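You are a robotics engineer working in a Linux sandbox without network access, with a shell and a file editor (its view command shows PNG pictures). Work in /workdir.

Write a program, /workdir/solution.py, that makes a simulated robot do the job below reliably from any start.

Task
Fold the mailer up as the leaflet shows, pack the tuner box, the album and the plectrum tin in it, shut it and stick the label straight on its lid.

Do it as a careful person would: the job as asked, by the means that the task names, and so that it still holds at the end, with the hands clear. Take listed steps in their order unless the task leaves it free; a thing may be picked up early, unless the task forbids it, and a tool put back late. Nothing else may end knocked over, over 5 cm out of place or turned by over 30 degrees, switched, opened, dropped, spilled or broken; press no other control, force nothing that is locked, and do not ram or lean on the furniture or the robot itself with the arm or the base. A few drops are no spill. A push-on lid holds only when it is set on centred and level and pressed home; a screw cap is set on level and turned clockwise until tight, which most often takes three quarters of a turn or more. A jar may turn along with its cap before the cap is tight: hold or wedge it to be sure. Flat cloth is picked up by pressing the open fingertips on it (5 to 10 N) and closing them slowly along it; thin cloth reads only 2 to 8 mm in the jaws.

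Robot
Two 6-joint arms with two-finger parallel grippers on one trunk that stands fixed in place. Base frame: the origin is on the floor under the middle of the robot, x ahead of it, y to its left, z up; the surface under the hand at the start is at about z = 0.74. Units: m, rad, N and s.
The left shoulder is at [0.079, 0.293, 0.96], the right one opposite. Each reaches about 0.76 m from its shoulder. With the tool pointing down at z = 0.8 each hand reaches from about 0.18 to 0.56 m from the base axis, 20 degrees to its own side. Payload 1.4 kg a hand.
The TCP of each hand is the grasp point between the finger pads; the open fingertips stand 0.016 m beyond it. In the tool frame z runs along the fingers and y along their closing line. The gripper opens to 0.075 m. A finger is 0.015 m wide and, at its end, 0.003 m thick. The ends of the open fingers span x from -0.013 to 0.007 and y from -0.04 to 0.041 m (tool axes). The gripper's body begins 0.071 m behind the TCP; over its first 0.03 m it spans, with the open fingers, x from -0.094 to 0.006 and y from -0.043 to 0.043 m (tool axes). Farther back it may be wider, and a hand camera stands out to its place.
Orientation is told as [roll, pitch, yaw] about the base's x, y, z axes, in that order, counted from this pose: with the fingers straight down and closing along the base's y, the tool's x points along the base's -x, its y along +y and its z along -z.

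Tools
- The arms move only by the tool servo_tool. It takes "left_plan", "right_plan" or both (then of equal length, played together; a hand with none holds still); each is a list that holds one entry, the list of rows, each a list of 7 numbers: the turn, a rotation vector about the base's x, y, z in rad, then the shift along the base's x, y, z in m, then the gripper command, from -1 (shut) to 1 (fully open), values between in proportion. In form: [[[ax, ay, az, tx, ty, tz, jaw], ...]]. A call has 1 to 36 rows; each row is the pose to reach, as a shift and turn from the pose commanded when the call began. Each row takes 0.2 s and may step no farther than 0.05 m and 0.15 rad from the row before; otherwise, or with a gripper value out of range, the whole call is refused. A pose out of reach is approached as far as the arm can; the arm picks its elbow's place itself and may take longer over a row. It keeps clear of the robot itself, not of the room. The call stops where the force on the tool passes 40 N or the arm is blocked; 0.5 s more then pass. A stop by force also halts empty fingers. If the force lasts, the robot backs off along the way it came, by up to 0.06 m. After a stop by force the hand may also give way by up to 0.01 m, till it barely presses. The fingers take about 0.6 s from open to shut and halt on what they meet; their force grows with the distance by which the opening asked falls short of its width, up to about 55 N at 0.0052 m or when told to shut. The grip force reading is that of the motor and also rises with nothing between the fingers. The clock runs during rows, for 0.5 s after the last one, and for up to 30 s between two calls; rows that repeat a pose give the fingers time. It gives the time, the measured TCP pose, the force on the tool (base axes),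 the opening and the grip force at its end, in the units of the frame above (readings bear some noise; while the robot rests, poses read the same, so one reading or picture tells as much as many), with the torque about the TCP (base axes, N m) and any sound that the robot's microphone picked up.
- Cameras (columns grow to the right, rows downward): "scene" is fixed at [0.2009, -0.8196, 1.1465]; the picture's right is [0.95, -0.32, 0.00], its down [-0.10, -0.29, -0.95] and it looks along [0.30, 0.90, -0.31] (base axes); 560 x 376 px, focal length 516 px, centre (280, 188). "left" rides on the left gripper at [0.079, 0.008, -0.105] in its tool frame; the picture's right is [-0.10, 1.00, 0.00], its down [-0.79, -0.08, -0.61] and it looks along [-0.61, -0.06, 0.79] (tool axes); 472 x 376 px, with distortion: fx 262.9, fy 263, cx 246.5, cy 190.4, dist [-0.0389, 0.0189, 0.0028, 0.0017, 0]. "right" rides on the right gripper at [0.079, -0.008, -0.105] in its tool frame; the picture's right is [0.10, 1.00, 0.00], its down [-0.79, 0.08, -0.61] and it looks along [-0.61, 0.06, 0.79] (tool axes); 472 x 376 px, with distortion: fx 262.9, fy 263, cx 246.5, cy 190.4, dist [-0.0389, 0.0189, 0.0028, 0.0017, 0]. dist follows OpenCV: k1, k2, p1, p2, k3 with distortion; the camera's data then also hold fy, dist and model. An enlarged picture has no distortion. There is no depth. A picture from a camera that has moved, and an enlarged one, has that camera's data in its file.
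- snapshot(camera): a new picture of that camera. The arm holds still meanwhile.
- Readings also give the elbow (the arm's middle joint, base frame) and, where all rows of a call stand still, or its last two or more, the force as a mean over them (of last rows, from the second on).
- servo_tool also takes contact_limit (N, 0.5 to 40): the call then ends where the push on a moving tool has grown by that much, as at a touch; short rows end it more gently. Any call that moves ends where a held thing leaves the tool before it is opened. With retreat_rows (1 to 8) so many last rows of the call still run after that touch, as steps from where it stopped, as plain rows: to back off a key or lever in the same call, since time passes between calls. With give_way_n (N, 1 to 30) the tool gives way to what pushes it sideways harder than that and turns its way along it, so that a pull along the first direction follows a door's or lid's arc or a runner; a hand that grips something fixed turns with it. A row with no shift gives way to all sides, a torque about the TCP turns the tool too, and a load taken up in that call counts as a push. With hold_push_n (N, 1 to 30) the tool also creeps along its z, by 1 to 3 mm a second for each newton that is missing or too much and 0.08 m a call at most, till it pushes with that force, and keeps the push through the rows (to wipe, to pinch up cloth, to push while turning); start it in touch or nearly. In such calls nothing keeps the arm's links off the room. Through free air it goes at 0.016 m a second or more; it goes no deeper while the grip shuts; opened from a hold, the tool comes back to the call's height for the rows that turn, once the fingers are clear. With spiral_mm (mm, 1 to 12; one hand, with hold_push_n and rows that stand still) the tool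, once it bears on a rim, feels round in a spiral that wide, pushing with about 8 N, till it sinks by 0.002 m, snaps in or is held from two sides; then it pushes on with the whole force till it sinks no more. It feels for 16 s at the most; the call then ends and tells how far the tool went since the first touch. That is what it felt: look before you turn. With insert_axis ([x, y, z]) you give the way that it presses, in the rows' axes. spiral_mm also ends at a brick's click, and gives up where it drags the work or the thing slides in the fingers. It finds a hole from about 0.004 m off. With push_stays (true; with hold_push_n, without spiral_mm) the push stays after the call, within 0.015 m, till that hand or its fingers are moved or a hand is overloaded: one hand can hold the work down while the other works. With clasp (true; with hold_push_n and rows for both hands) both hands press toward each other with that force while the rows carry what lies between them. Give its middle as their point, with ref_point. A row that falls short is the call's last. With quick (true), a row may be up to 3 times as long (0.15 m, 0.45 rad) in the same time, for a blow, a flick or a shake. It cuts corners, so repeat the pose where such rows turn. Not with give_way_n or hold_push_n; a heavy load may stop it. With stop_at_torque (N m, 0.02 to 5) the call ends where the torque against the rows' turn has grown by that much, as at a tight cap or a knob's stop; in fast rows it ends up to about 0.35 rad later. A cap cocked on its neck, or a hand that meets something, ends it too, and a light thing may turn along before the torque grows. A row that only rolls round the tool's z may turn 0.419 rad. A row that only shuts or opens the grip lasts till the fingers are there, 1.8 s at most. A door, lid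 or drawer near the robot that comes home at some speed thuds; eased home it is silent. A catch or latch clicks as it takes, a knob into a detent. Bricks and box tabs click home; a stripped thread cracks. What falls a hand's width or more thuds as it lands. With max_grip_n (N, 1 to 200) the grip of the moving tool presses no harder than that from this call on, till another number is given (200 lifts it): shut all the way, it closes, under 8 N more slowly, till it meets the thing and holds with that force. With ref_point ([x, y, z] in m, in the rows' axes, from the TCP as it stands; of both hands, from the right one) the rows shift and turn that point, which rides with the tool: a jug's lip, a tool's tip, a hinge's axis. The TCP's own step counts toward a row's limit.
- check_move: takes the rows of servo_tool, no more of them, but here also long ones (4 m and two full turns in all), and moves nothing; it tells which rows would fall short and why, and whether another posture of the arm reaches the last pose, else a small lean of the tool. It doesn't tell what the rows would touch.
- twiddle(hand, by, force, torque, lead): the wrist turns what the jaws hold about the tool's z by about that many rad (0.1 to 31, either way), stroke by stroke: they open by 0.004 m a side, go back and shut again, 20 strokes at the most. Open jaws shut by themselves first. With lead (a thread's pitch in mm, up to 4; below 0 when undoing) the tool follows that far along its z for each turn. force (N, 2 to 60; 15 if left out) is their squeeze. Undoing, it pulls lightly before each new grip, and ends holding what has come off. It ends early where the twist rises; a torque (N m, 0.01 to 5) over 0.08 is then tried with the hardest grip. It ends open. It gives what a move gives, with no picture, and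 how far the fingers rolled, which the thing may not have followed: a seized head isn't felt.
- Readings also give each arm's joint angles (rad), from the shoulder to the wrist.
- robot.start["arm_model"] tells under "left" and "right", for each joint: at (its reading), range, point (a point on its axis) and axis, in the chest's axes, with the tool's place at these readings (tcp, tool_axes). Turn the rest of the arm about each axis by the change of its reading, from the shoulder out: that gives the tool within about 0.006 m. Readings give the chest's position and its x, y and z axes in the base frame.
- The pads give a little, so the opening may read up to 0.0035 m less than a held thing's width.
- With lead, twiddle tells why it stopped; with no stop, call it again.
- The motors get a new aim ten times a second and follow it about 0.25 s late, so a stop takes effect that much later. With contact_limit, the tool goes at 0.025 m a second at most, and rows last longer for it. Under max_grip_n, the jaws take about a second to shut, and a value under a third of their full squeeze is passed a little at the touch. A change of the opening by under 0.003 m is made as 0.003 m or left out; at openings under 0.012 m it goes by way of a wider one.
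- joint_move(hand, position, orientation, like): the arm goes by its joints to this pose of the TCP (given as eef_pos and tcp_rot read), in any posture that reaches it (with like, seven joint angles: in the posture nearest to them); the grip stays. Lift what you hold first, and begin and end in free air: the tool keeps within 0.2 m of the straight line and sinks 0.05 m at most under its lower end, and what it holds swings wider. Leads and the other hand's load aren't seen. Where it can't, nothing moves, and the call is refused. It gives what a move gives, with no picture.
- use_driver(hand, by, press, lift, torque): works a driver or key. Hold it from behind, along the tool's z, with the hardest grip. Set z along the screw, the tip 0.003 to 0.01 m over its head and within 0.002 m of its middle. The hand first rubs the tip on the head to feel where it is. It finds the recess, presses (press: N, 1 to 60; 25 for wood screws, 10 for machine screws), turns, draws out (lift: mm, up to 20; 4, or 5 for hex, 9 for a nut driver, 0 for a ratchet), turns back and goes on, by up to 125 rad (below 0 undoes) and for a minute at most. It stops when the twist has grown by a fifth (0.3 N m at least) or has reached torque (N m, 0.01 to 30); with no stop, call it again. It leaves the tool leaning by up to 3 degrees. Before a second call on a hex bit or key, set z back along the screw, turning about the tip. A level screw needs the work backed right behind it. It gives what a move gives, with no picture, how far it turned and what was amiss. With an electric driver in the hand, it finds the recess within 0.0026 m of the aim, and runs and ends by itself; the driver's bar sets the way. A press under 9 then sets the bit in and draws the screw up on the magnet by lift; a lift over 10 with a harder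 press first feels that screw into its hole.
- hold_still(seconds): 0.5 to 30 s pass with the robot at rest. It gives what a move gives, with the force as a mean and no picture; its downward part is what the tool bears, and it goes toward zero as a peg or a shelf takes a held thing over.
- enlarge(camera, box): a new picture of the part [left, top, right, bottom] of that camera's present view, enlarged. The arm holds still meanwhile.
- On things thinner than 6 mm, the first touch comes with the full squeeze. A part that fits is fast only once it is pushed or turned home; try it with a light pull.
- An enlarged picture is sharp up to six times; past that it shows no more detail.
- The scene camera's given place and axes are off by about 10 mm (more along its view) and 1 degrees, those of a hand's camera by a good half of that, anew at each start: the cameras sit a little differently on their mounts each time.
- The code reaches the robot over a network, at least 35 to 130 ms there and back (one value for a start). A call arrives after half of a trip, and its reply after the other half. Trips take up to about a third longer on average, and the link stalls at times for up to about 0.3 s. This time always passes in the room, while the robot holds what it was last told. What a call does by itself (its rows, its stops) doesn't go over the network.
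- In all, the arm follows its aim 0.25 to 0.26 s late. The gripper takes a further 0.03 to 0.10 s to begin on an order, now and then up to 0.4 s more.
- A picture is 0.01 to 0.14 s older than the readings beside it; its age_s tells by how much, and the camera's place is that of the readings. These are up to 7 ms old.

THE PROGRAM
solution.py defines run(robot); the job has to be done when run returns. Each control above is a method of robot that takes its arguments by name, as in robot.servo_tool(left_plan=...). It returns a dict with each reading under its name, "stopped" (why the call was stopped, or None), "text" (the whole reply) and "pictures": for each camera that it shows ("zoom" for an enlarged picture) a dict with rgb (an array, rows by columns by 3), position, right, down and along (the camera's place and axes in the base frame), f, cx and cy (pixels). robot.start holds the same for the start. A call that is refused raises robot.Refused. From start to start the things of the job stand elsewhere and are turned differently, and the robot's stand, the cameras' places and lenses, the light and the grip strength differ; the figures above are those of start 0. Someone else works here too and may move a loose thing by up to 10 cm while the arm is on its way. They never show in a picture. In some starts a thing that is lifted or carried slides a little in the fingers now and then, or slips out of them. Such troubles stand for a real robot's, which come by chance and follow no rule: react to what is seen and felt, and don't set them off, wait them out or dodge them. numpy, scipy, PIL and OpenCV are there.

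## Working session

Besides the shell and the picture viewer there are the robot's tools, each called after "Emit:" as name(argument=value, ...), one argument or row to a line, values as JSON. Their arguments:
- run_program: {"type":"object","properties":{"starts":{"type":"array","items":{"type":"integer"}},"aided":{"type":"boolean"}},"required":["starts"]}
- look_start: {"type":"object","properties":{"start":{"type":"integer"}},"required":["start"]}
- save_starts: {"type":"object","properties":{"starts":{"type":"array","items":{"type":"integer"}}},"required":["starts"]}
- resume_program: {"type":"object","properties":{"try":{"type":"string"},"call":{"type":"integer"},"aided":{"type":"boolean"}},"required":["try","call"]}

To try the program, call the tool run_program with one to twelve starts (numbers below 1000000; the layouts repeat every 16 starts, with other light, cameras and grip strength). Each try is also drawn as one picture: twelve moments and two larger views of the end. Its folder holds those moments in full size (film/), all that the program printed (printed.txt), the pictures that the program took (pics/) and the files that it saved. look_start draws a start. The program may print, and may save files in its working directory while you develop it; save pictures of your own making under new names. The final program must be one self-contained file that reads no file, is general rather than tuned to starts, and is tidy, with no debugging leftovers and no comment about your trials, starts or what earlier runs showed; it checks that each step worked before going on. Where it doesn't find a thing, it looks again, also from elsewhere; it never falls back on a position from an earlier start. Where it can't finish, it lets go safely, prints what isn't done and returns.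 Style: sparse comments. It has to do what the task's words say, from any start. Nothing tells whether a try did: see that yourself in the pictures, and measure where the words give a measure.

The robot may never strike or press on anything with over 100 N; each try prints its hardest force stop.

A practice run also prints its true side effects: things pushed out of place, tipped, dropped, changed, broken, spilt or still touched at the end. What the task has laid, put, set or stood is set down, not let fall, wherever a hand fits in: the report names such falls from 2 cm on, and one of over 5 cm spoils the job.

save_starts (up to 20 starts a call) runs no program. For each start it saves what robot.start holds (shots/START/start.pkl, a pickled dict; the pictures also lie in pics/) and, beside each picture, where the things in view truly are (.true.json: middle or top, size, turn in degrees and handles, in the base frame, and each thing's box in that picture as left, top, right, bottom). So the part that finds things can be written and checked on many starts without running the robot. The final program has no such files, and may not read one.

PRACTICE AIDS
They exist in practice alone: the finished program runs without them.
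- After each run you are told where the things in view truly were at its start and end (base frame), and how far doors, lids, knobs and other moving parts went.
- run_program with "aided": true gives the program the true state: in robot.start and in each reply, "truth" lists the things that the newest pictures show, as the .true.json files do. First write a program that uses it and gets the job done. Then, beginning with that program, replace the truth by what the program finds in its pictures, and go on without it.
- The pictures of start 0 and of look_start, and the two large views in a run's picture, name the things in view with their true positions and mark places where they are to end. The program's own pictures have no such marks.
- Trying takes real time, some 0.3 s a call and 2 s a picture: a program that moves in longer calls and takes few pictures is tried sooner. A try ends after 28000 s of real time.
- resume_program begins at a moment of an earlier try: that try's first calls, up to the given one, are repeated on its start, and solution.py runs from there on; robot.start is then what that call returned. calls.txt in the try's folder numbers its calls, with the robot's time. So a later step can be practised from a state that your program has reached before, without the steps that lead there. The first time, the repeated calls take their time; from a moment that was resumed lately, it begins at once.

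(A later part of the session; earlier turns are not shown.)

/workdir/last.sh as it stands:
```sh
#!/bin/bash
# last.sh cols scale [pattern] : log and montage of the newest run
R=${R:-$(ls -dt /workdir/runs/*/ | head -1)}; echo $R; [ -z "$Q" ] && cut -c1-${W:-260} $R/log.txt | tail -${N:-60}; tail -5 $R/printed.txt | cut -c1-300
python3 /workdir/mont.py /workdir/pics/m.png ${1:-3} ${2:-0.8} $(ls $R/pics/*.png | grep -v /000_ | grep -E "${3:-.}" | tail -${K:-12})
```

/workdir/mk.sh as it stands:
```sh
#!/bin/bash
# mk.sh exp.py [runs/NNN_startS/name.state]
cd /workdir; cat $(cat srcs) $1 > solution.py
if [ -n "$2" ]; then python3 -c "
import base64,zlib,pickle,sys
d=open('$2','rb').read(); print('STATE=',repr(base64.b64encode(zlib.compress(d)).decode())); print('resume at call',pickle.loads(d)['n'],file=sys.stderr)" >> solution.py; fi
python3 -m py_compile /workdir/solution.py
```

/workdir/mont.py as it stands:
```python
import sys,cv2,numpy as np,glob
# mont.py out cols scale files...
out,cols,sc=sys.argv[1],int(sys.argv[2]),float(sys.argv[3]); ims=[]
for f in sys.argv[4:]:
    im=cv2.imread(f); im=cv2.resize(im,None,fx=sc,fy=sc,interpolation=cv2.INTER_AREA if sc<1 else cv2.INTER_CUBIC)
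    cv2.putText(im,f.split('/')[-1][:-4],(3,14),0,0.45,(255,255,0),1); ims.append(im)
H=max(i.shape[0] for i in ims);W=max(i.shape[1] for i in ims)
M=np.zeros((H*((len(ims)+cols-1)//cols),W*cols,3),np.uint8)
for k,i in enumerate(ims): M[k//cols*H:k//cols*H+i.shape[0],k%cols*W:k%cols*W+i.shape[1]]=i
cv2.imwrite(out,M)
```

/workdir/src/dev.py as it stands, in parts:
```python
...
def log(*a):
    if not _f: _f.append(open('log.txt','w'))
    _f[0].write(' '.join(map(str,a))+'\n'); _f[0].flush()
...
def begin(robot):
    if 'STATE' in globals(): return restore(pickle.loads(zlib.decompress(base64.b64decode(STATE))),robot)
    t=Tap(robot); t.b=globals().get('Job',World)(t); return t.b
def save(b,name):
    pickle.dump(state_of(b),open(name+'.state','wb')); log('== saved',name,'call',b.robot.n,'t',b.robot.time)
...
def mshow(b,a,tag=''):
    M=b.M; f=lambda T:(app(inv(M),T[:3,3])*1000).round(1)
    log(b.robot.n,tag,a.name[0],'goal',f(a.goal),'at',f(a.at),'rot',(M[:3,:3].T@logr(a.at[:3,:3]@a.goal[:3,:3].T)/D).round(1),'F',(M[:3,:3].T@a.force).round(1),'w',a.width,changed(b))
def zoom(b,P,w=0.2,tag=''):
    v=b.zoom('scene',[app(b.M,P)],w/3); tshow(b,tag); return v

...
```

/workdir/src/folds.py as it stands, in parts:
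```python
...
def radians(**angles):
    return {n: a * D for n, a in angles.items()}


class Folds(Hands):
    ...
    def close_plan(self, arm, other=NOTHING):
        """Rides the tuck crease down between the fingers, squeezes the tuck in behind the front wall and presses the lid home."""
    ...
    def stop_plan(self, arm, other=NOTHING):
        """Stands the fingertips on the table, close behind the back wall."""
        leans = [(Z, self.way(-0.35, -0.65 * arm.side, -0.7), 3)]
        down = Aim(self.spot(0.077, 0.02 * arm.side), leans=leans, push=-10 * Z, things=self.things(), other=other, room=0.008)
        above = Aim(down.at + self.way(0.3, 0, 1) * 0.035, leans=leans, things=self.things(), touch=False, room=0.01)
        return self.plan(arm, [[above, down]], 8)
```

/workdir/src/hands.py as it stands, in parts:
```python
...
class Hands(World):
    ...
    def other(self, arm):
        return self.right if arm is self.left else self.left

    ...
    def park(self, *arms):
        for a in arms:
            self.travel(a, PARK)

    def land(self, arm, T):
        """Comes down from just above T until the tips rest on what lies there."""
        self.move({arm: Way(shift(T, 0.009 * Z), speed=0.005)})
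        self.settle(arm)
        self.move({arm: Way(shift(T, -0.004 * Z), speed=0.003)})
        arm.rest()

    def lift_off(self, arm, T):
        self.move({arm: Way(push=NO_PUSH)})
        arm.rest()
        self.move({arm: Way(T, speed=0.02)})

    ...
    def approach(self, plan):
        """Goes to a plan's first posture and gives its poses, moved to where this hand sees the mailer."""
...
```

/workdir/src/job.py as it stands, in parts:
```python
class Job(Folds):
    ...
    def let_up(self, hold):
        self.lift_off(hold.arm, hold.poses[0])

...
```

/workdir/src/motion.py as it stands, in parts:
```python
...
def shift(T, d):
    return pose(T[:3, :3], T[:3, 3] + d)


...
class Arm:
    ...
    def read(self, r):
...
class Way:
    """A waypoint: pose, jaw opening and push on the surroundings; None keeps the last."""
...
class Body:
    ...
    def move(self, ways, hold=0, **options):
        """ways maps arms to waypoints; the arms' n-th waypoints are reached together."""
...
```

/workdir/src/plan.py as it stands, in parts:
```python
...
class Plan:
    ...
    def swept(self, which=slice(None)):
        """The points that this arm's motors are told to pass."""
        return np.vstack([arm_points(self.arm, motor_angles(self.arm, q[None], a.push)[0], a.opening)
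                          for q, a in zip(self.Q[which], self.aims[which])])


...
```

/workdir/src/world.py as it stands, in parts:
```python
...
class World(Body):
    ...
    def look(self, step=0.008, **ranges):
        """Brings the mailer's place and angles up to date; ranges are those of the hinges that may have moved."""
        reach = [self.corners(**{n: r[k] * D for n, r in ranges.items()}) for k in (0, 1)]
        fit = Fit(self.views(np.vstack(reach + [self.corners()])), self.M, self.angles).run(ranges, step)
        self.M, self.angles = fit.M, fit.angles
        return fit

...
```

```bash
cd /workdir; N=90 W=230 K=6 ./last.sh 3 0.8 zoom | grep -v travel
```

```text
/workdir/runs/064_start3/
[3. 0. 0. 0. 0. 0. 0. 1. 4. 0. 1.] [0. 0. 0. 0. 0. 0. 0. 0. 0. 0. 0. 1. 1. 1.] [0. 0. 0. 0.] 1
   sight right 0.6 [-0.4 -2.5  1.4]
341 steady r goal [-66.4 -54.9  37.4] at [-65.3 -57.1  38.3] rot [-0.2 -0.1 -0.6] F [2.  1.5 0.2] w 0.0025 {'fear_r': 89.6, 'front': 90.5, 'inner_r': 99.4, 'top_r': 79.9, 'outer_r': 89.6, 'bear_r': 89.6, 'back': 89.7, 'lid': 1.0, 
  resync left
   sight left 0.0 [0. 0. 0.]
349 tuck l goal [ 66.7  68.  228.9] at [ 67.   70.5 224.6] rot [-0.1  0.8  0.2] F [2.9 2.9 0.5] w 0.0022 {'front': 89.6, 'wing_l': -1.2}
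350 ('tuck', [3, 4]) l goal [ 53.9  68.  216.5] at [ 44.9  68.9 213.3] rot [-0.6  3.7 -0.4] F [-1.1  2.5 -0.1] w 0.0022 {'tuck': 45.1}
351 ('tuck', [5, 6]) l goal [ 67.7  68.  192.6] at [ 64.7  67.9 192.2] rot [-0.2  0.5 -1. ] F [-2.9  0.2  2.9] w 0.0022 {'tuck': 96.1, 'lid': -7.7, 'top_l': 80.0, 'back': np.float64(86.6)}
352 ('tuck', [7, 8]) l goal [ 91.7  68.1 172.4] at [ 89.3  66.  176.8] rot [-0.4 -0.1 -0.9] F [-3.7 -0.9  3.8] w 0.0025 {'tuck': 122.4, 'lid': -13.3, 'back': np.float64(84.5)}
    353  {'bear_l': 89.6} ([0.385, 0.0, 0.742], -103.0, 0)
356 ('tuck', 9) l goal [ 52.3  68.  210.8] at [ 52.8  68.  212.1] rot [-0.3 -0.3 -0. ] F [ 0.1 -1.6 -2.2] w 0.0245 {'tuck': 66.3, 'lid': -0.8, 'back': 89.0}
357 ('tuck', 10) l goal [ 39.8 126.2 218. ] at [ 38.6 124.5 217.6] rot [-0.1  0.2 -0. ] F [ 0.4 -0.9 -2.2] w 0.0245 {}
  look 361 3 share 0.76 moved [3. 3.] -1.2 err [-0.1  3.1] 0.6 lid 0/-0.8(0.7) tuck 66/None(1.0) fear_l 85/89.6(0.4) top_r 84/79.9(0.8)
== saved tuck call 361 t 782.8
   sight left 0.79 [2.8 0.6 0.5]
365 ('wing', [1, 2]) l goal [ 99.9 141.7 120. ] at [ 95.7 141.1 109.3] rot [-0.2  1.  -0.8] F [ 4.7  2.2 -0.6] w 0.0504 {'wing_l': 3.5, 'outer_l': 89.6, 'inner_l': 99.3}
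366 ('wing', [3, 4]) l goal [ 75.5 134.6 120.7] at [ 68.9 134.8 112.6] rot [-0.2  1.9 -0.4] F [ 4.7  4.1 -0.9] w 0.05 {'wing_l': 21.7, 'front': 91.2}
367 ('wing', [5, 6]) l goal [ 65.9 114.7 121.1] at [ 63.9 113.6 117.5] rot [-0.7  0.7 -0.2] F [ 4.2  3.7 -1.3] w 0.0619 {'wing_l': 54.1}
368 ('wing', [7]) l goal [ 59.4 102.  121.2] at [ 62.1 104.4 117.8] rot [-0.5 -0.1  0.6] F [ 3.5  6.2 -1.7] w 0.0587 {'wing_l': 69.5}
369 ('wing', [8, 9]) l goal [ 58.3  77.7 121.3] at [ 54.9  73.8 118.1] rot [-0.9  0.8 -0.4] F [ 2.1  2.6 -1.9] w 0.0443 {'wing_l': 122.0, 'front': 88.7, 'back': np.float64(90.8)}
370 ('wing', [10]) l goal [ 58.   58.  125.2] at [ 55.9  58.1 120.7] rot [-0.8  0.9 -0.1] F [ 2.9  3.  -1.8] w 0.0331 {'wing_l': 140.7, 'lid': -1.8}
371 ('wing', [11]) l goal [ 57.1  37.8 129.2] at [ 56.   41.2 124. ] rot [-0.6  0.9  0.6] F [ 2.5  1.7 -1.3] w 0.0302 {'wing_l': 149.2}
    372  {'back': 89.6} ([0.384, 0.0, 0.742], -102.0, 0)
373 ('wing', 12) l goal [ 61.9  37.8 129.1] at [ 59.6  40.5 126.6] rot [0.4 0.2 0.1] F [-4.4  0.2  0.8] w 0.0205 {'wing_l': 160.8}
    374  {} ([0.384, 0.0, 0.742], -102.0, 1)
375 ('wing', 13) l goal [ 55.6 151.1 129.7] at [ 53.6 150.8 128.6] rot [ 0.   0.2 -0.2] F [-3.4 -1.5  1. ] w 0.0706 {'wing_l': 93.1}
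  look 380 3 share 0.73 moved [-2. -1.] 0.7 err [-0.4  2.4] 0.1 lid 0/-1.4(0.5) fear_l 85/89.6(0.5) wing_l 94/None(0.8)
  look 386 3 share 0.74 moved [-0. -2.] -0.3 err [1.  1.4] 0.8 fear_l 85/89.6(0.3)
== saved wingl call 386 t 840.8
[ 0.  0.  0.  0.  0.  0.  0.  1.  3.  5. 10. 18. 17.  0.] [0. 0. 0. 0.] 3
   sight left 0.59 [0.3 0.7 1.3]
393 steady l goal [-66.3  55.   37.3] at [-64.4  58.   37.6] rot [ 0.4 -0.4  0.6] F [ 3.6 -1.3  0.8] w 0.0025 {}
   sight right 0.82 [-0.2 -4.   0. ]
400 ('wing', [1, 2]) r goal [  99.6 -141.7  119.9] at [  87.6 -143.5  114.4] rot [-0.3  3.2  0.4] F [ 4.5 -1.1 -0.1] w 0.05 {'wing_r': 7.7}
401 ('wing', [3, 4]) r goal [  75.2 -135.   120.4] at [  70.  -139.   115.3] rot [-0.7  1.5  0.2] F [ 3.9 -2.9 -0.6] w 0.0497 {'wing_r': 21.2, 'front': 90.7}
402 ('wing', [5, 6]) r goal [  65.6 -114.8  120.9] at [  62.2 -115.5  119.8] rot [0.3 0.8 0.6] F [ 2.4 -3.1 -1.5] w 0.0623 {'wing_r': 57.9}
403 ('wing', [7]) r goal [  59.1 -101.8  120.9] at [  63.8 -104.6  120.9] rot [-0.1 -0.5 -0.4] F [ 3.1 -4.  -0.8] w 0.059 {'wing_r': 76.9}
404 ('wing', [8, 9]) r goal [ 58.  -76.2 121. ] at [ 56.4 -75.5 120.1] rot [-0.   0.4  0.3] F [-2.7 -2.9  1. ] w 0.0443 {'wing_r': 121.6, 'front': 88.9, 'back': np.float64(90.9)}
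405 ('wing', [10]) r goal [ 57.6 -56.4 125. ] at [ 56.9 -56.7 124.9] rot [0.  1.  0.2] F [-2.1 -2.3  0.2] w 0.0328 {'wing_r': 143.0, 'tuck': 71.6}
406 ('wing', [11]) r goal [ 56.7 -35.9 129. ] at [ 57.9 -41.1 124.8] rot [-1.3  1.7 -0.8] F [-1.7 -1.3  1.1] w 0.0292 {'wing_r': 152.2}
    407  {'wing_r': 150.4} ([0.388, 0.001, 0.742], -99.0, 0)
408 ('wing', 12) r goal [ 61.5 -36.9 128.9] at [ 60.7 -40.4 125.5] rot [-0.9  1.8 -0.6] F [-3.1 -0.7  1.3] w 0.0202 {'wing_r': 162.1}
    409  {} ([0.387, 0.001, 0.742], -99.0, 0)
410 ('wing', 13) r goal [  55.3 -150.5  128.7] at [  52.7 -151.1  127.1] rot [-0.1  0.7  0.3] F [ 1.   0.9 -2.2] w 0.0698 {'wing_r': 94.3}
  look 415 3 share 0.65 moved [ 2. -0.] -0.2 err [ 1.  -0.3] -0.1 lid 2/-1.4(0.5) fear_l 84/89.6(0.3) wing_r 100/None(0.6)
  look 421 3 share 0.71 moved [-2.  3.] 0.5 err [0.7 1.6] 0.4 fear_l 84/89.6(0.3) wing_r 100/94.3(0.4)
    422  {'back': np.float64(89.5)} ([0.384, 0.001, 0.741], -100.0, 0)
== saved wings call 422 t 917.1
```

View /workdir/pics/m.png

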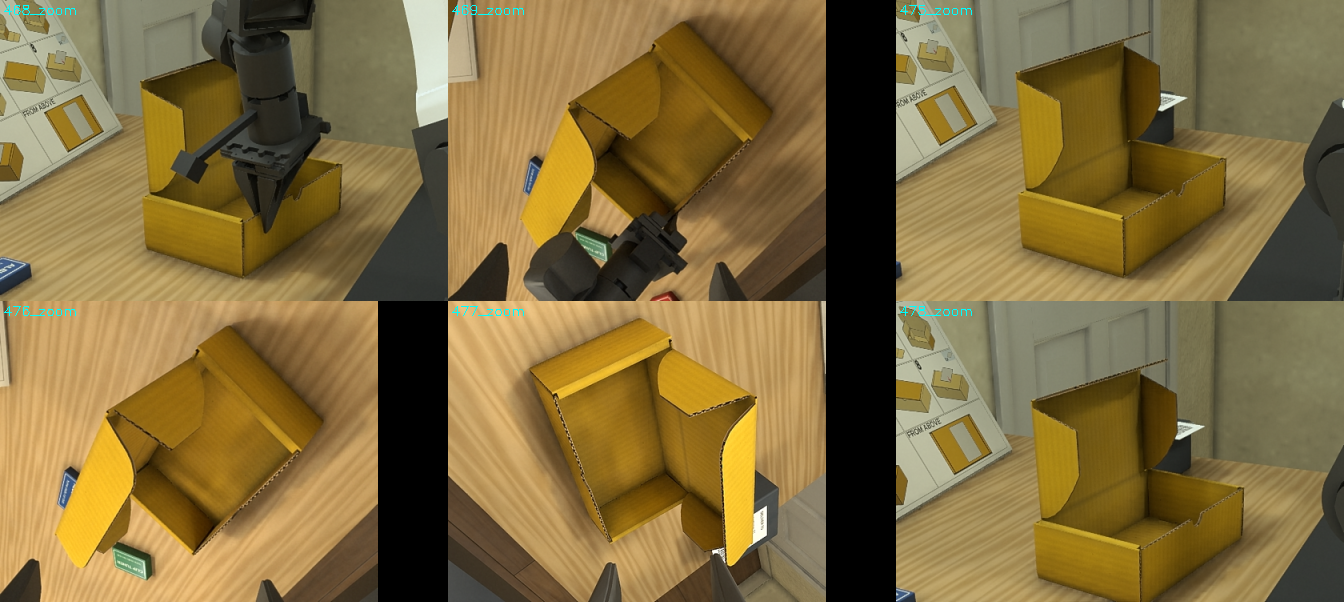

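```bash
cd /workdir; cat >> src/job.py <<'E'

    def close_lid(self):
        L, R = self.left, self.right
        plan = self.close_plan(R)
        stop = self.stop_plan(L, plan.swept()); log(np.round(plan.costs), np.round(stop.costs))
        self.approach(plan)
        self.land(L, self.approach(stop)[1])
        self.move({L: Way(push=-10 * Z)}); mshow(self, L, 'stop')
        for keys in ([1, 2], [3], [4], [5], [6], [7], [8], [9], [10], [11, 12], [13]):
            self.move({R: [Way(plan.poses[k], plan.aims[k].opening, plan.aims[k].push, 0.005) for k in keys]}); mshow(self, R, keys)
            if keys[0] in (3, 5, 7, 8, 9, 10, 13): zoom(self, (0, 0, 0.1), 0.4)
        self.lift_off(R, shift(R.goal, 0.06 * Z))
        self.let_up(stop)
        self.angles.update(radians(lid=90, tuck=90))
        self.park(L, R)
        self.look(lid=(60, 96))
E
cat > exp/e39.py <<'E'
def run(robot):
    b=begin(robot); L,R=b.left,b.right
    b.close_lid(); zoom(b,(0,0,0.05),0.4); robot.hold_still(seconds=30); zoom(b,(0,0,0.05),0.4); save(b,'shut')
E
./mk.sh exp/e39.py runs/064_start3/wings.state
```

```text
resume at call 422
```

Emit:
resume_program(
  try="064_start3",
  call=422,
  aided=true,
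)

```text
start 3: the program ran to its end; ended at 1009 s after 44 calls; force stops 0; side effects: none; picture: runs/065_start3/film.png
truly, at the start (base frame, m): mailer middle [0.364, -0.008, 0.741], turned -90.0 degrees; tuner box middle [0.432, 0.293, 0.749], turned 22.0 degrees; mailer inside top [0.368, -0.008, 0.743], turned -90.0 degrees; album middle [0.573, 0.24, 0.748], turned 86.0 degrees; plectrum tin middle [0.256, 0.31, 0.748], turned -111.0 degrees; label middle [0.484, -0.266, 0.815], turned -97.0 degrees; mailer front wall middle [0.266, -0.007, 0.741], turned to 0.0 degrees (shut 90.0, open 0.0); mailer right front ear middle [0.266, -0.142, 0.741], turned to -0.0 degrees (shut 90.0, open 0.0); mailer left inner wall middle [0.365, 0.201, 0.741], turned to 0.0 degrees (shut 90.0, open 0.0); mailer right outer wall middle [0.362, -0.148, 0.741], turned to 0.0 degrees (shut 90.0, open 0.0); mailer left wall top middle [0.365, 0.167, 0.741], turned to 0.0 degrees (shut 90.0, open 0.0); mailer right wall top middle [0.362, -0.183, 0.741], turned to 0.0 degrees (shut 90.0, open 0.0); mailer left outer wall middle [0.365, 0.132, 0.741], turned to 0.0 degrees (shut 90.0, open 0.0); mailer left front ear middle [0.268, 0.128, 0.741], turned to -0.0 degrees (shut 90.0, open 0.0); mailer right inner wall middle [0.362, -0.217, 0.741], turned to 0.0 degrees (shut 90.0, open 0.0); mailer back wall middle [0.462, -0.009, 0.741], turned to -0.0 degrees (shut 90.0, open 0.0)
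truly, at the end (base frame, m): mailer middle [0.375, 0.004, 0.741], turned -101.0 degrees; tuner box middle [0.432, 0.293, 0.749], turned 22.0 degrees; album middle [0.573, 0.24, 0.748], turned 86.0 degrees; plectrum tin middle [0.256, 0.31, 0.748], turned -111.0 degrees; mailer right lid wing middle [0.375, -0.093, 0.857], turned to 94.2 degrees (shut 90.0, open 0.0); mailer tuck flap middle [0.362, 0.007, 0.922], turned to 71.7 degrees (shut 90.0, open 0.0); mailer left lid wing middle [0.41, 0.095, 0.857], turned to 92.9 degrees (shut 90.0, open 0.0); mailer right wall top middle [0.356, -0.099, 0.805], turned to 80.3 degrees (shut 90.0, open 0.0); mailer left wall top middle [0.394, 0.108, 0.805], turned to 80.1 degrees (shut 90.0, open 0.0); mailer lid middle [0.415, -0.003, 0.864], turned to 21.6 degrees (shut 90.0, open 0.0); mailer right outer wall middle [0.356, -0.103, 0.773], turned to 89.6 degrees (shut 90.0, open 0.0); mailer right inner wall middle [0.357, -0.096, 0.775], turned to 99.0 degrees (shut 90.0, open 0.0); mailer left front ear middle [0.358, 0.114, 0.772], turned to 89.6 degrees (shut 90.0, open 0.0); mailer right back ear middle [0.391, -0.106, 0.771], turned to 89.6 degrees (shut 90.0, open 0.0); mailer left outer wall middle [0.395, 0.111, 0.773], turned to 89.6 degrees (shut 90.0, open 0.0); mailer left inner wall middle [0.394, 0.104, 0.775], turned to 99.2 degrees (shut 90.0, open 0.0)
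truly, parts that move: mailer front wall turns from 90 (shut) to 0 (open) degrees: 0 at the start, 0 to 91.2 on the way, 89.4 at the end; mailer right front ear turns from 90 (shut) to 0 (open) degrees: -0 at the start, -0 to -0 on the way, -0 at the end; mailer left inner wall turns from 90 (shut) to 0 (open) degrees: 0 at the start, 0 to 99.3 on the way, 99.2 at the end; mailer right outer wall turns from 90 (shut) to 0 (open) degrees: 0 at the start, 0 to 89.7 on the way, 89.6 at the end; mailer left wall top turns from 90 (shut) to 0 (open) degrees: 0 at the start, 0 to 80.1 on the way, 80.1 at the end; mailer right wall top turns from 90 (shut) to 0 (open) degrees: 0 at the start, 0 to 80.3 on the way, 80.3 at the end; mailer left outer wall turns from 90 (shut) to 0 (open) degrees: 0 at the start, 0 to 89.7 on the way, 89.6 at the end; mailer left front ear turns from 90 (shut) to 0 (open) degrees: -0 at the start, -0 to 89.6 on the way, 89.6 at the end
```

```bash
cd /workdir; N=90 W=230 K=12 ./last.sh 4 0.8 zoom | grep -v travel
```

```text
/workdir/runs/065_start3/
[6. 4. 3. 2. 1. 0. 0. 0. 0. 0. 0. 0. 0. 0.] [ 2. 57.]
   sight right 0.88 [ 2.6 -1.   2.1]
   sight left 0.29 [-4.7 -0.4 -0.6]
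436 stop l goal [78.7 21.5 -1.5] at [82.  22.4 -0.4] rot [ 0.3 -0.2  0.3] F [ 3.  -0.5  9.6] w 0.0 {'back': 89.5, 'tuck': 71.6, 'inner_l': 99.2, 'outer_l': 89.6, 'lid': -1.3, 'top_l': 80.1, 'wing_l': 92.9, 'wing_r': 94.3, 'bear_r'
437 [1, 2] r goal [ 69.    0.2 203.4] at [ 65.7  -3.  198.9] rot [-0.8  1.2 -0.4] F [-4.4 -2.6  1.7] w 0.036 {'tuck': 82.8, 'lid': 2.5}
438 [3] r goal [ 45.2   0.2 196.1] at [ 45.3  -2.5 193. ] rot [-0.6  0.3 -0.3] F [-0.3 -1.2  1.8] w 0.0356 {'tuck': 89.7, 'back': 91.2, 'lid': 9.0}
    439  {} ([0.384, 0.001, 0.741], -100.0, 0)
440 [4] r goal [ 17.7   0.3 183.9] at [ 18.6  -2.2 180.3] rot [-0.2 -0.1 -0.2] F [1.5 0.7 3.9] w 0.0356 {'tuck': 91.5, 'lid': 21.3, 'top_r': 80.2}
441 [5] r goal [-10.8   0.3 162.1] at [-13.4  -3.2 159.6] rot [-0.8  0.4 -0.4] F [-0.   0.6  4.6] w 0.0331 {'tuck': 86.6, 'lid': 33.2}
    442  {} ([0.384, 0.001, 0.741], -100.0, 0)
  !! call 443 right hand out of reach, approached as far as the arm can: row 5 (row 5: the arm would meet the other arm; short by 0.004 m and 0.017 rad)
443 [6] r goal [-21.8  -3.8 139.8] at [-21.8  -3.8 139.8] rot [0. 0. 0.] F [1.6 2.3 2.9] w 0.0436 {'tuck': 96.4, 'lid': 40.6}
  !! call 444 right hand out of reach, approached as far as the arm can: row 1 (row 1: the arm would meet the other arm; short by 0.003 m and 0.035 rad)
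444 [7] r goal [-22.6  -3.4 140.4] at [-22.6  -3.4 140.4] rot [0. 0. 0.] F [0.4 3.  3.9] w 0.0436 {}
    445  {} ([0.384, 0.001, 0.741], -100.0, 0)
  !! call 446 right hand out of reach, approached as far as the arm can: row 1 (row 1: the arm would meet the other arm; short by 0.004 m and 0.035 rad)
446 [8] r goal [-23.5  -3.2 139.7] at [-23.5  -3.2 139.7] rot [0. 0. 0.] F [1.5 1.9 2.2] w 0.0504 {'tuck': 93.5}
    447  {} ([0.384, 0.001, 0.741], -100.0, 0)
  !! call 448 right hand out of reach, approached as far as the arm can: row 1 (row 1: the arm would meet the other arm; short by 0.003 m and 0.017 rad)
448 [9] r goal [-23.9  -3.2 139.6] at [-23.9  -3.2 139.6] rot [0. 0. 0.] F [1.4 2.1 1.7] w 0.0504 {}
    449  {} ([0.384, 0.001, 0.741], -100.0, 0)
  !! call 450 right hand out of reach, approached as far as the arm can: row 2 (row 2: the arm would meet the other arm; short by 0.004 m and 0.017 rad)
450 [10] r goal [-25.   -3.4 137. ] at [-25.   -3.4 137. ] rot [0. 0. 0.] F [0.8 3.4 2.7] w 0.05 {'tuck': 95.2}
    451  {'tuck': 97.1, 'lid': 41.6} ([0.384, 0.001, 0.741], -100.0, 0)
  !! call 452 right hand out of reach, approached as far as the arm can: row 1 (row 1: the arm would meet the other arm; short by 0.005 m and 0.0 rad)
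452 [11, 12] r goal [-23.5  -3.  137.8] at [-23.5  -3.  137.8] rot [0. 0. 0.] F [2.2 2.6 1.9] w 0.0515 {'tuck': 95.5, 'lid': 40.5}
  !! call 453 right hand out of reach, approached as far as the arm can: row 1 (row 1: the arm would meet the other arm; short by 0.005 m and 0.017 rad)
453 [13] r goal [-21.4  -2.9 139.1] at [-21.4  -2.9 139.1] rot [0. 0. 0.] F [1.7 4.2 1.7] w 0.0695 {'tuck': 90.4, 'lid': 38.1}
    454  {} ([0.384, 0.001, 0.741], -100.0, 0)
  look 463 3 share 0.57 moved [-10.   0.] -0.1 err [ 2.4 -0.4] 1.1 lid 86/21.6(0.4) tuck 89/71.7(0.5) fear_l 84/89.6(0.3) wing_r 100/94.2(0.4)
    464  {'tuck': 71.7, 'lid': 21.6, 'outer_r': 89.6} ([0.375, 0.004, 0.741], -101.0, 0)
    465  {} ([0.375, 0.004, 0.741], -101.0, 0)
== saved shut call 465 t 977.8
```

View /workdir/pics/m.png

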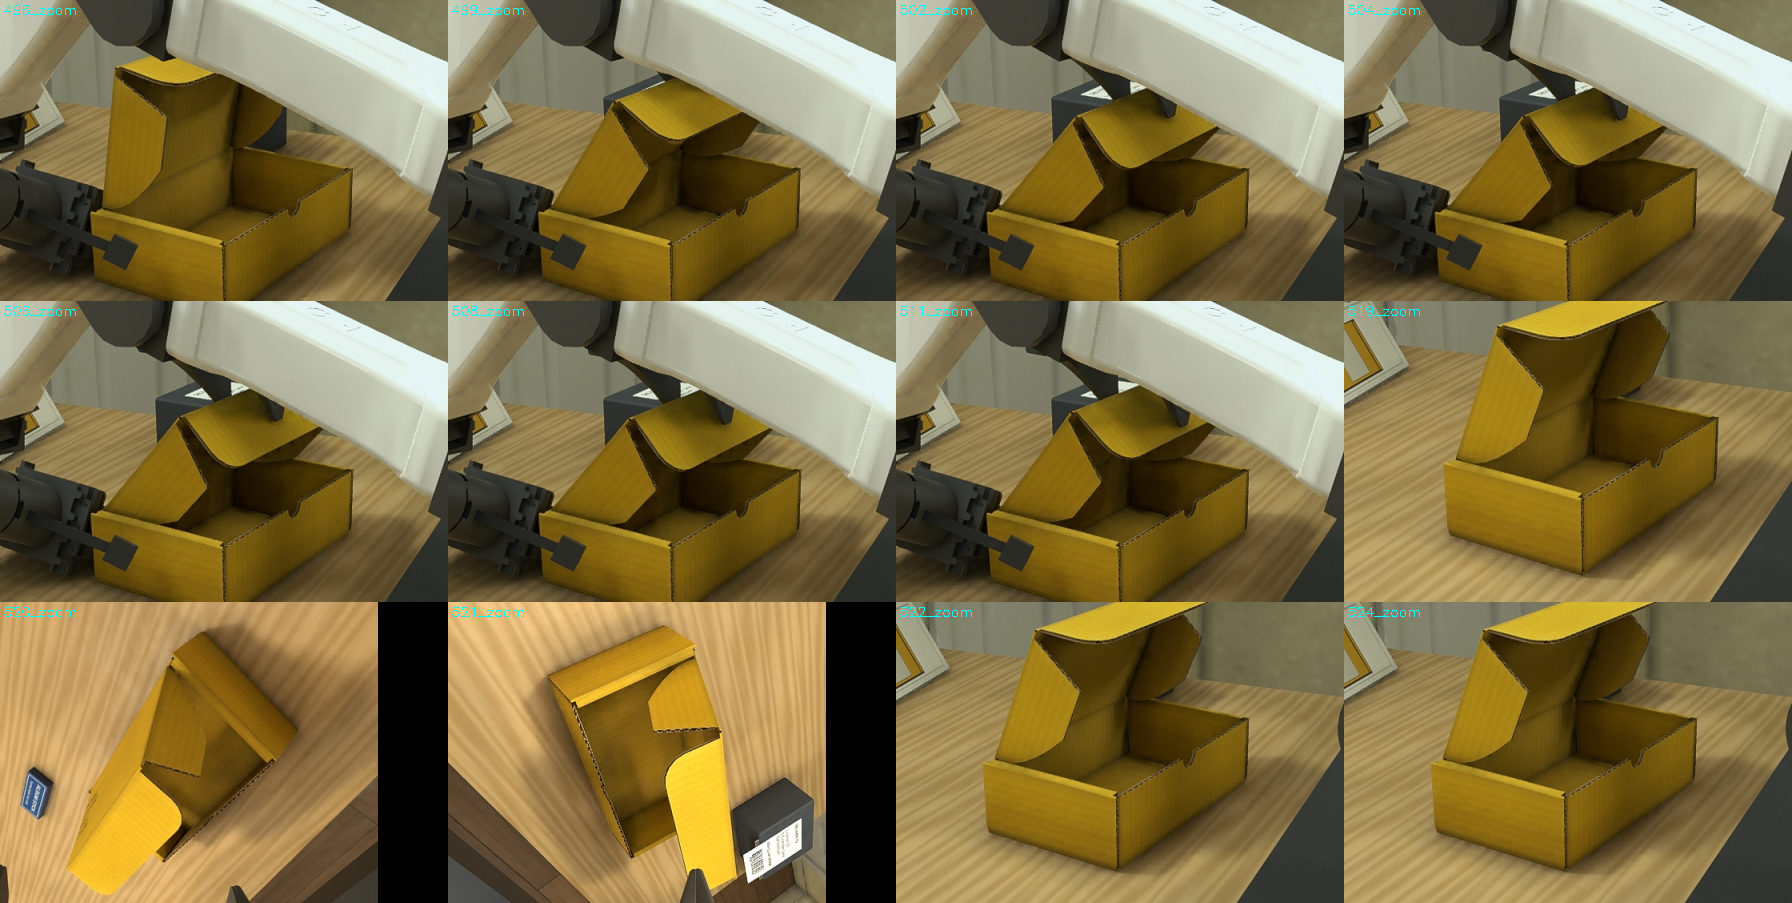

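```bash
cd /workdir; python3 - <<'E'
s=open('src/job.py').read()
s=s.replace('''        stop = self.stop_plan(L, plan.swept()); log(np.round(plan.costs), np.round(stop.costs))
        self.approach(plan)
        self.land(L, self.approach(stop)[1])
        self.move({L: Way(push=-10 * Z)}); mshow(self, L, 'stop')
''','''        self.approach(plan)
''').replace('''        self.let_up(stop)
        self.angles.update(radians(lid=90, tuck=90))
        self.park(L, R)
        self.look(lid=(60, 96))''','''        self.angles.update(radians(lid=90, tuck=90))
        self.park(R)
        self.look(lid=(12, 96), tuck=(60, 99))''')
open('src/job.py','w').write(s)
E
./mk.sh exp/e39.py runs/064_start3/wings.state
```

```text
resume at call 422
```

Emit:
resume_program(
  try="064_start3",
  call=422,
  aided=true,
)

```text
start 3: the program ran to its end; ended at 987 s after 31 calls; force stops 0; side effects: none; picture: runs/066_start3/film.png
truly, at the start (base frame, m): mailer middle [0.364, -0.008, 0.741], turned -90.0 degrees; tuner box middle [0.432, 0.293, 0.749], turned 22.0 degrees; mailer inside top [0.368, -0.008, 0.743], turned -90.0 degrees; album middle [0.573, 0.24, 0.748], turned 86.0 degrees; plectrum tin middle [0.256, 0.31, 0.748], turned -111.0 degrees; label middle [0.484, -0.266, 0.815], turned -97.0 degrees; mailer front wall middle [0.266, -0.007, 0.741], turned to 0.0 degrees (shut 90.0, open 0.0); mailer right front ear middle [0.266, -0.142, 0.741], turned to -0.0 degrees (shut 90.0, open 0.0); mailer left inner wall middle [0.365, 0.201, 0.741], turned to 0.0 degrees (shut 90.0, open 0.0); mailer right outer wall middle [0.362, -0.148, 0.741], turned to 0.0 degrees (shut 90.0, open 0.0); mailer left wall top middle [0.365, 0.167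, 0.741], turned to 0.0 degrees (shut 90.0, open 0.0); mailer right wall top middle [0.362, -0.183, 0.741], turned to 0.0 degrees (shut 90.0, open 0.0); mailer left outer wall middle [0.365, 0.132, 0.741], turned to 0.0 degrees (shut 90.0, open 0.0); mailer left front ear middle [0.268, 0.128, 0.741], turned to -0.0 degrees (shut 90.0, open 0.0); mailer right inner wall middle [0.362, -0.217, 0.741], turned to 0.0 degrees (shut 90.0, open 0.0); mailer back wall middle [0.462, -0.009, 0.741], turned to -0.0 degrees (shut 90.0, open 0.0)
truly, at the end (base frame, m): mailer middle [0.395, 0.005, 0.741], turned -101.0 degrees; tuner box middle [0.432, 0.293, 0.749], turned 22.0 degrees; mailer inside top [0.399, 0.004, 0.743], turned -101.0 degrees; album middle [0.573, 0.24, 0.748], turned 86.0 degrees; plectrum tin middle [0.256, 0.31, 0.748], turned -111.0 degrees; label middle [0.484, -0.266, 0.815], turned -97.0 degrees; mailer tuck flap middle [0.333, 0.017, 0.874], turned to 59.3 degrees (shut 90.0, open 0.0); mailer right lid wing middle [0.375, -0.089, 0.827], turned to 94.1 degrees (shut 90.0, open 0.0); mailer left lid wing middle [0.411, 0.099, 0.827], turned to 92.9 degrees (shut 90.0, open 0.0); mailer right wall top middle [0.375, -0.099, 0.805], turned to 80.3 degrees (shut 90.0, open 0.0); mailer left wall top middle [0.415, 0.108, 0.805], turned to 80.1 degrees (shut 90.0, open 0.0); mailer lid middle [0.409, 0.002, 0.844], turned to 50.9 degrees (shut 90.0, open 0.0); mailer right outer wall middle [0.375, -0.102, 0.773], turned to 89.6 degrees (shut 90.0, open 0.0); mailer right inner wall middle [0.376, -0.095, 0.775], turned to 99.0 degrees (shut 90.0, open 0.0); mailer left outer wall middle [0.416, 0.111, 0.773], turned to 89.7 degrees (shut 90.0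, open 0.0); mailer left inner wall middle [0.414, 0.104, 0.775], turned to 99.2 degrees (shut 90.0, open 0.0)
truly, parts that move: mailer front wall turns from 90 (shut) to 0 (open) degrees: 0 at the start, 0 to 91.2 on the way, 91 at the end; mailer right front ear turns from 90 (shut) to 0 (open) degrees: -0 at the start, -0 to -0 on the way, -0 at the end; mailer left inner wall turns from 90 (shut) to 0 (open) degrees: 0 at the start, 0 to 99.2 on the way, 99.2 at the end; mailer right outer wall turns from 90 (shut) to 0 (open) degrees: 0 at the start, 0 to 89.7 on the way, 89.6 at the end; mailer left wall top turns from 90 (shut) to 0 (open) degrees: 0 at the start, 0 to 80.1 on the way, 80.1 at the end; mailer right wall top turns from 90 (shut) to 0 (open) degrees: 0 at the start, 0 to 80.3 on the way, 80.3 at the end; mailer left outer wall turns from 90 (shut) to 0 (open) degrees: 0 at the start, 0 to 89.7 on the way, 89.7 at the end; mailer left front ear turns from 90 (shut) to 0 (open) degrees: -0 at the start, -0 to 89.6 on the way, 89.6 at the end
```

```bash
cd /workdir; N=90 W=230 K=12 ./last.sh 4 0.8 zoom | grep -v travel
```

```text
/workdir/runs/066_start3/
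   sight right 0.87 [ 8.1 -3.4  1.2]
427 [1, 2] r goal [ 69.3  -0.  202.5] at [ 66.6  -3.6 199.8] rot [-0.6  0.8 -0.3] F [-2.  -3.9  2.9] w 0.036 {'tuck': 76.9, 'lid': 2.6, 'wing_r': 94.3, 'wing_l': 92.9, 'back': 89.6, 'top_r': 80.2, 'top_l': 80.1, 'bear_r': 89.6, 'i
428 [3] r goal [ 45.6   0.  195.2] at [ 41.3  -3.  192.9] rot [-0.5  1.  -0.4] F [-1.4 -0.8  6.1] w 0.036 {'tuck': 86.2, 'lid': 11.2, 'back': 91.2}
    429  {'front': 89.3} ([0.384, 0.001, 0.741], -100.0, 0)
430 [4] r goal [ 18.1   0.  183. ] at [ 13.7  -3.5 180.3] rot [-0.5  0.9 -0.4] F [-0.9 -0.8  4.7] w 0.036 {'lid': 24.1}
431 [5] r goal [-10.4   0.  161.2] at [-16.6  -3.7 158.1] rot [-0.4  1.2 -0.5] F [-0.3 -0.7  3.4] w 0.0328 {'tuck': 82.9, 'lid': 39.4}
    432  {} ([0.384, 0.001, 0.741], -100.0, 0)
433 [6] r goal [-20.9   0.  139.2] at [-27.1  -3.2 136.4] rot [-0.8  1.3 -0.6] F [0.5 3.2 3.6] w 0.0443 {'lid': 49.9}
434 [7] r goal [-22.    0.  118.3] at [-17.   -1.9 114.1] rot [-0.2 -0.6 -0.3] F [1. 3. 3.] w 0.0504 {'tuck': 85.6, 'lid': 56.6}
    435  {} ([0.413, -0.002, 0.741], -100.0, 0)
436 [8] r goal [-21.3   0.  104.8] at [-12.4  -2.4 100.9] rot [ 0.  -1.7 -0.2] F [0.2 2.  2.4] w 0.0497 {'tuck': 87.2, 'lid': 63.8}
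    437  {} ([0.425, -0.003, 0.741], -100.0, 0)
438 [9] r goal [-26.    0.   93.7] at [-10.8  -1.3  96.9] rot [-0.1 -3.7 -0.4] F [0.6 2.4 2.9] w 0.0497 {'tuck': 84.5, 'lid': 65.9}
    439  {} ([0.427, -0.003, 0.741], -100.0, 0)
440 [10] r goal [-30.1   0.   87.2] at [-8.7 -0.4 89.8] rot [ 0.3 -5.1 -0.1] F [-0.9  1.9  2.1] w 0.0497 {'tuck': 74.9, 'lid': 71.0}
    441  {} ([0.432, -0.004, 0.741], -100.0, 0)
442 [11, 12] r goal [-52.9   0.   74.5] at [-45.6   0.6  69.9] rot [ 0.5 -1.8  0.1] F [-0.2 -0.5  3.1] w 0.0698 {'tuck': 68.4, 'lid': 83.4, 'inner_l': 99.2}
443 [13] r goal [-59.1   0.   65.5] at [-47.1   1.8  66.2] rot [ 0.7 -3.7  0.1] F [-0.5  1.3 11.1] w 0.0698 {'tuck': 57.7, 'front': 91.2, 'lid': 86.2}
    444  {} ([0.405, 0.001, 0.741], -101.0, 0)
  look 450 3 share 0.72 moved [3. 6.] -0.7 err [ 1.8 -0.1] 0.7 lid 51/50.9(0.9) tuck 62/59.3(0.7) wing_r 100/94.1(0.6)
    451  {'tuck': 59.3, 'lid': 50.9, 'outer_l': 89.7} ([0.395, 0.005, 0.741], -101.0, 0)
    452  {} ([0.395, 0.005, 0.741], -101.0, 0)
== saved shut call 452 t 955.0
```

View /workdir/pics/m.png

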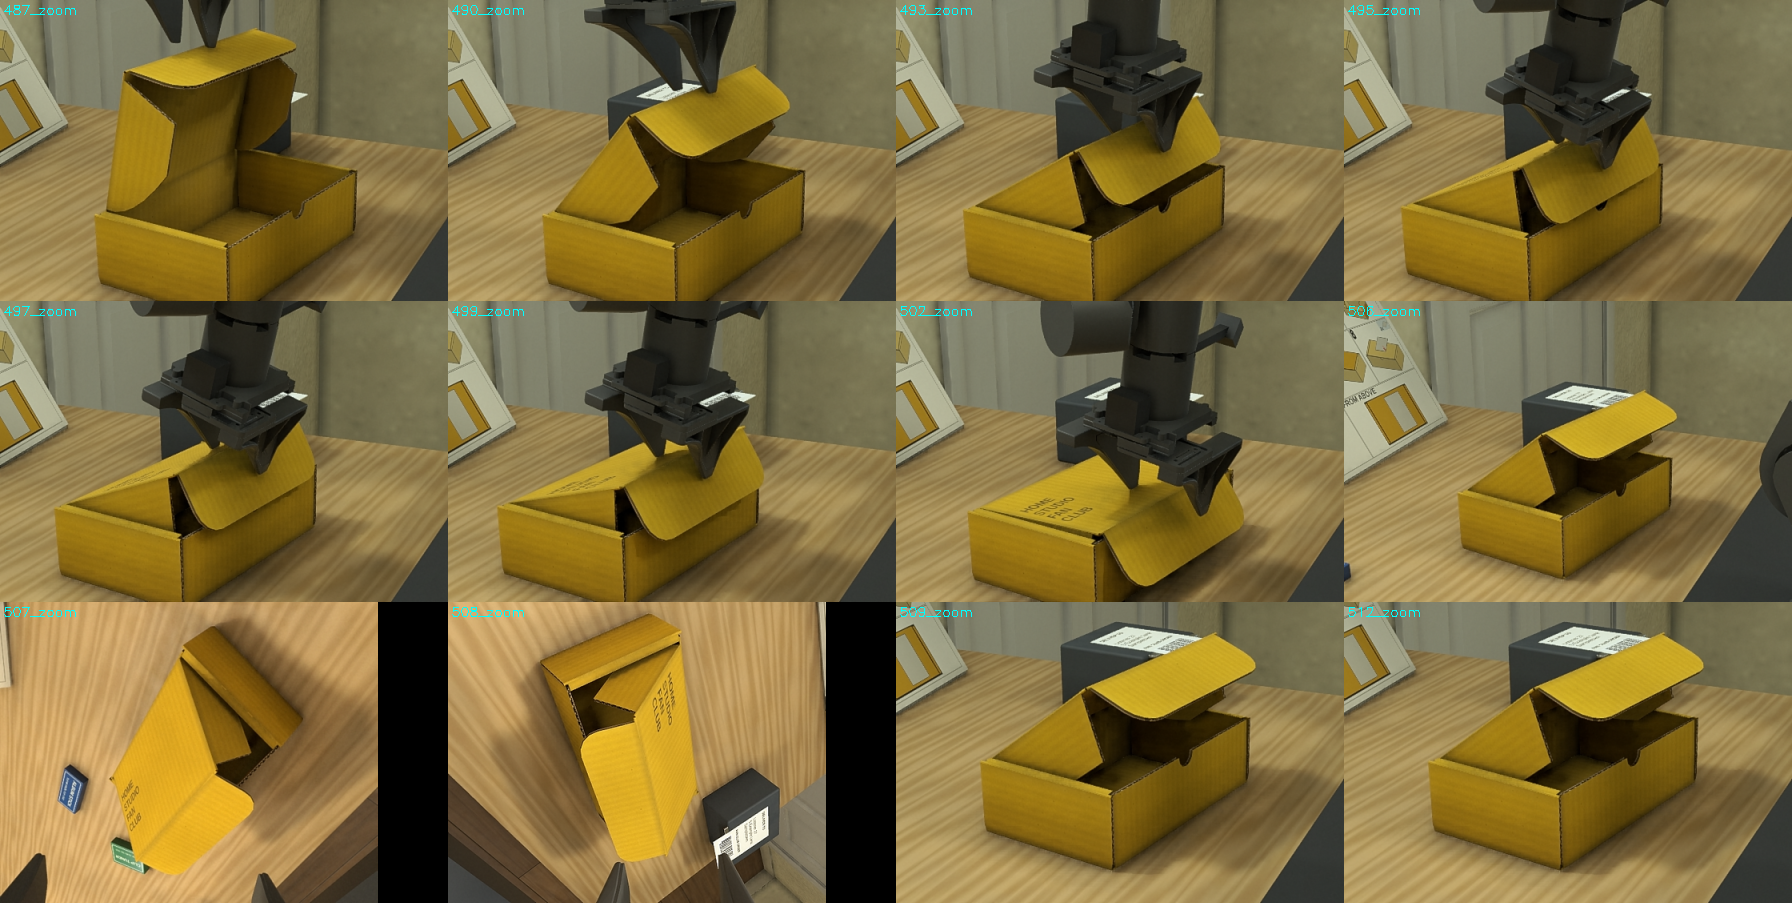

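```bash
cd /workdir; python3 - <<'E'
s=open('src/job.py').read()
a=s.index('    def close_lid')
s=s[:a]+'''    def close_lid(self):
        pairs = []
        for arm in (self.left, self.right):
            stop = self.stop_plan(self.other(arm))
            plan = self.close_plan(arm, stop.swept([1]))
            pairs.append((plan, self.stop_plan(stop.arm, plan.swept()))); log(np.round(plan.costs), np.round(pairs[-1][1].costs))
        plan, stop = min(pairs, key=lambda p: p[0].cost + p[1].cost)
        arm = plan.arm
        self.land(stop.arm, self.approach(stop)[1])
        self.move({stop.arm: Way(push=-10 * Z)}); mshow(self, stop.arm, 'stop')
        self.approach(plan)
        for keys in ([1, 2], [3], [4], [5], [6], [7], [8], [9], [10], [11, 12], [13]):
            self.move({arm: [Way(plan.poses[k], plan.aims[k].opening, plan.aims[k].push, 0.005) for k in keys]}); mshow(self, arm, keys)
            if keys[0] in (6, 7, 8, 9, 10, 13): zoom(self, (0, 0, 0.1), 0.4)
        self.lift_off(arm, shift(arm.goal, 0.06 * Z))
        self.angles.update(radians(lid=90, tuck=90))
        self.park(arm)
        self.let_up(stop)
        self.park(stop.arm)
        self.look(lid=(12, 96), tuck=(60, 99))
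'''
open('src/job.py','w').write(s)
E
./mk.sh exp/e39.py runs/064_start3/wings.state
```

```text
resume at call 422
```

Emit:
resume_program(
  try="064_start3",
  call=422,
  aided=true,
)

```text
start 3: the program crashed; ended at 918 s after 0 calls; force stops 0; side effects: none; picture: runs/067_start3/film.png
truly, at the start (base frame, m): mailer middle [0.364, -0.008, 0.741], turned -90.0 degrees; tuner box middle [0.432, 0.293, 0.749], turned 22.0 degrees; mailer inside top [0.368, -0.008, 0.743], turned -90.0 degrees; album middle [0.573, 0.24, 0.748], turned 86.0 degrees; plectrum tin middle [0.256, 0.31, 0.748], turned -111.0 degrees; label middle [0.484, -0.266, 0.815], turned -97.0 degrees; mailer front wall middle [0.266, -0.007, 0.741], turned to 0.0 degrees (shut 90.0, open 0.0); mailer right front ear middle [0.266, -0.142, 0.741], turned to -0.0 degrees (shut 90.0, open 0.0); mailer left inner wall middle [0.365, 0.201, 0.741], turned to 0.0 degrees (shut 90.0, open 0.0); mailer right outer wall middle [0.362, -0.148, 0.741], turned to 0.0 degrees (shut 90.0, open 0.0); mailer left wall top middle [0.365, 0.167, 0.741], turned to 0.0 degrees (shut 90.0, open 0.0); mailer right wall top middle [0.362, -0.183, 0.741], turned to 0.0 degrees (shut 90.0, open 0.0); mailer left outer wall middle [0.365, 0.132, 0.741], turned to 0.0 degrees (shut 90.0, open 0.0); mailer left front ear middle [0.268, 0.128, 0.741], turned to -0.0 degrees (shut 90.0, open 0.0); mailer right inner wall middle [0.362, -0.217, 0.741], turned to 0.0 degrees (shut 90.0, open 0.0); mailer back wall middle [0.462, -0.009, 0.741], turned to -0.0 degrees (shut 90.0, open 0.0)
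truly, at the end (base frame, m): mailer middle [0.384, 0.001, 0.741], turned -100.0 degrees; tuner box middle [0.432, 0.293, 0.749], turned 22.0 degrees; mailer inside top [0.388, 0.0, 0.743], turned -100.0 degrees; album middle [0.573, 0.24, 0.748], turned 86.0 degrees; plectrum tin middle [0.256, 0.31, 0.748], turned -111.0 degrees; label middle [0.484, -0.266, 0.815], turned -97.0 degrees; mailer right lid wing middle [0.412, -0.101, 0.872], turned to 94.3 degrees (shut 90.0, open 0.0); mailer tuck flap middle [0.428, -0.007, 0.944], turned to 71.6 degrees (shut 90.0, open 0.0); mailer left lid wing middle [0.446, 0.087, 0.872], turned to 92.9 degrees (shut 90.0, open 0.0); mailer right wall top middle [0.366, -0.103, 0.805], turned to 80.2 degrees (shut 90.0, open 0.0); mailer left wall top middle [0.402, 0.104, 0.805], turned to 80.1 degrees (shut 90.0, open 0.0); mailer lid middle [0.452, -0.011, 0.869], turned to -1.3 degrees (shut 90.0, open 0.0); mailer left front ear middle [0.366, 0.111, 0.772], turned to 89.6 degrees (shut 90.0, open 0.0); mailer right outer wall middle [0.365, -0.106, 0.773], turned to 89.6 degrees (shut 90.0, open 0.0); mailer right inner wall middle [0.366, -0.099, 0.775], turned to 99.0 degrees (shut 90.0, open 0.0); mailer left outer wall middle [0.403, 0.108, 0.773], turned to 89.6 degrees (shut 90.0, open 0.0)
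truly, parts that move: mailer front wall turns from 90 (shut) to 0 (open) degrees: 0 at the start, 0 to 0 on the way, 0 at the end; mailer right front ear turns from 90 (shut) to 0 (open) degrees: -0 at the start, -0 to -0 on the way, -0 at the end; mailer left inner wall turns from 90 (shut) to 0 (open) degrees: 0 at the start, 0 to 0 on the way, 0 at the end; mailer right outer wall turns from 90 (shut) to 0 (open) degrees: 0 at the start, 0 to 89.6 on the way, 89.6 at the end; mailer left wall top turns from 90 (shut) to 0 (open) degrees: 0 at the start, 0 to 80.1 on the way, 80.1 at the end; mailer right wall top turns from 90 (shut) to 0 (open) degrees: 0 at the start, 0 to 80.2 on the way, 80.2 at the end; mailer left outer wall turns from 90 (shut) to 0 (open) degrees: 0 at the start, 0 to 89.6 on the way, 89.6 at the end; mailer left front ear turns from 90 (shut) to 0 (open) degrees: -0 at the start, -0 to 89.6 on the way, 89.6 at the end
Traceback (most recent call last):
  File "solution.py", line 1842, in run
    b.close_lid(); zoom(b,(0,0,0.05),0.4); robot.hold_still(seconds=30); zoom(b,(0,0,0.05),0.4); save(b,'shut')
    ~~~~~~~~~~~^^
  File "solution.py", line 1697, in close_lid
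    plan = self.close_plan(arm, stop.swept([1]))
                                ~~~~~~~~~~^^^^^
  File "solution.py", line 907, in swept
    for q, a in zip(self.Q[which], self.aims[which])])
                                   ~~~~~~~~~^^^^^^^
TypeError: list indices must be integers or slices, not list
```

```bash
cd /workdir; N=90 W=230 K=12 ./last.sh 4 0.8 zoom | grep -v travel
```

```text
/workdir/runs/067_start3/
                                ~~~~~~~~~~^^^^^
  File "solution.py", line 907, in swept
    for q, a in zip(self.Q[which], self.aims[which])])
                                   ~~~~~~~~~^^^^^^^
TypeError: list indices must be integers or slices, not listcut: /workdir/runs/067_start3//log.txt: No such file or directory
```

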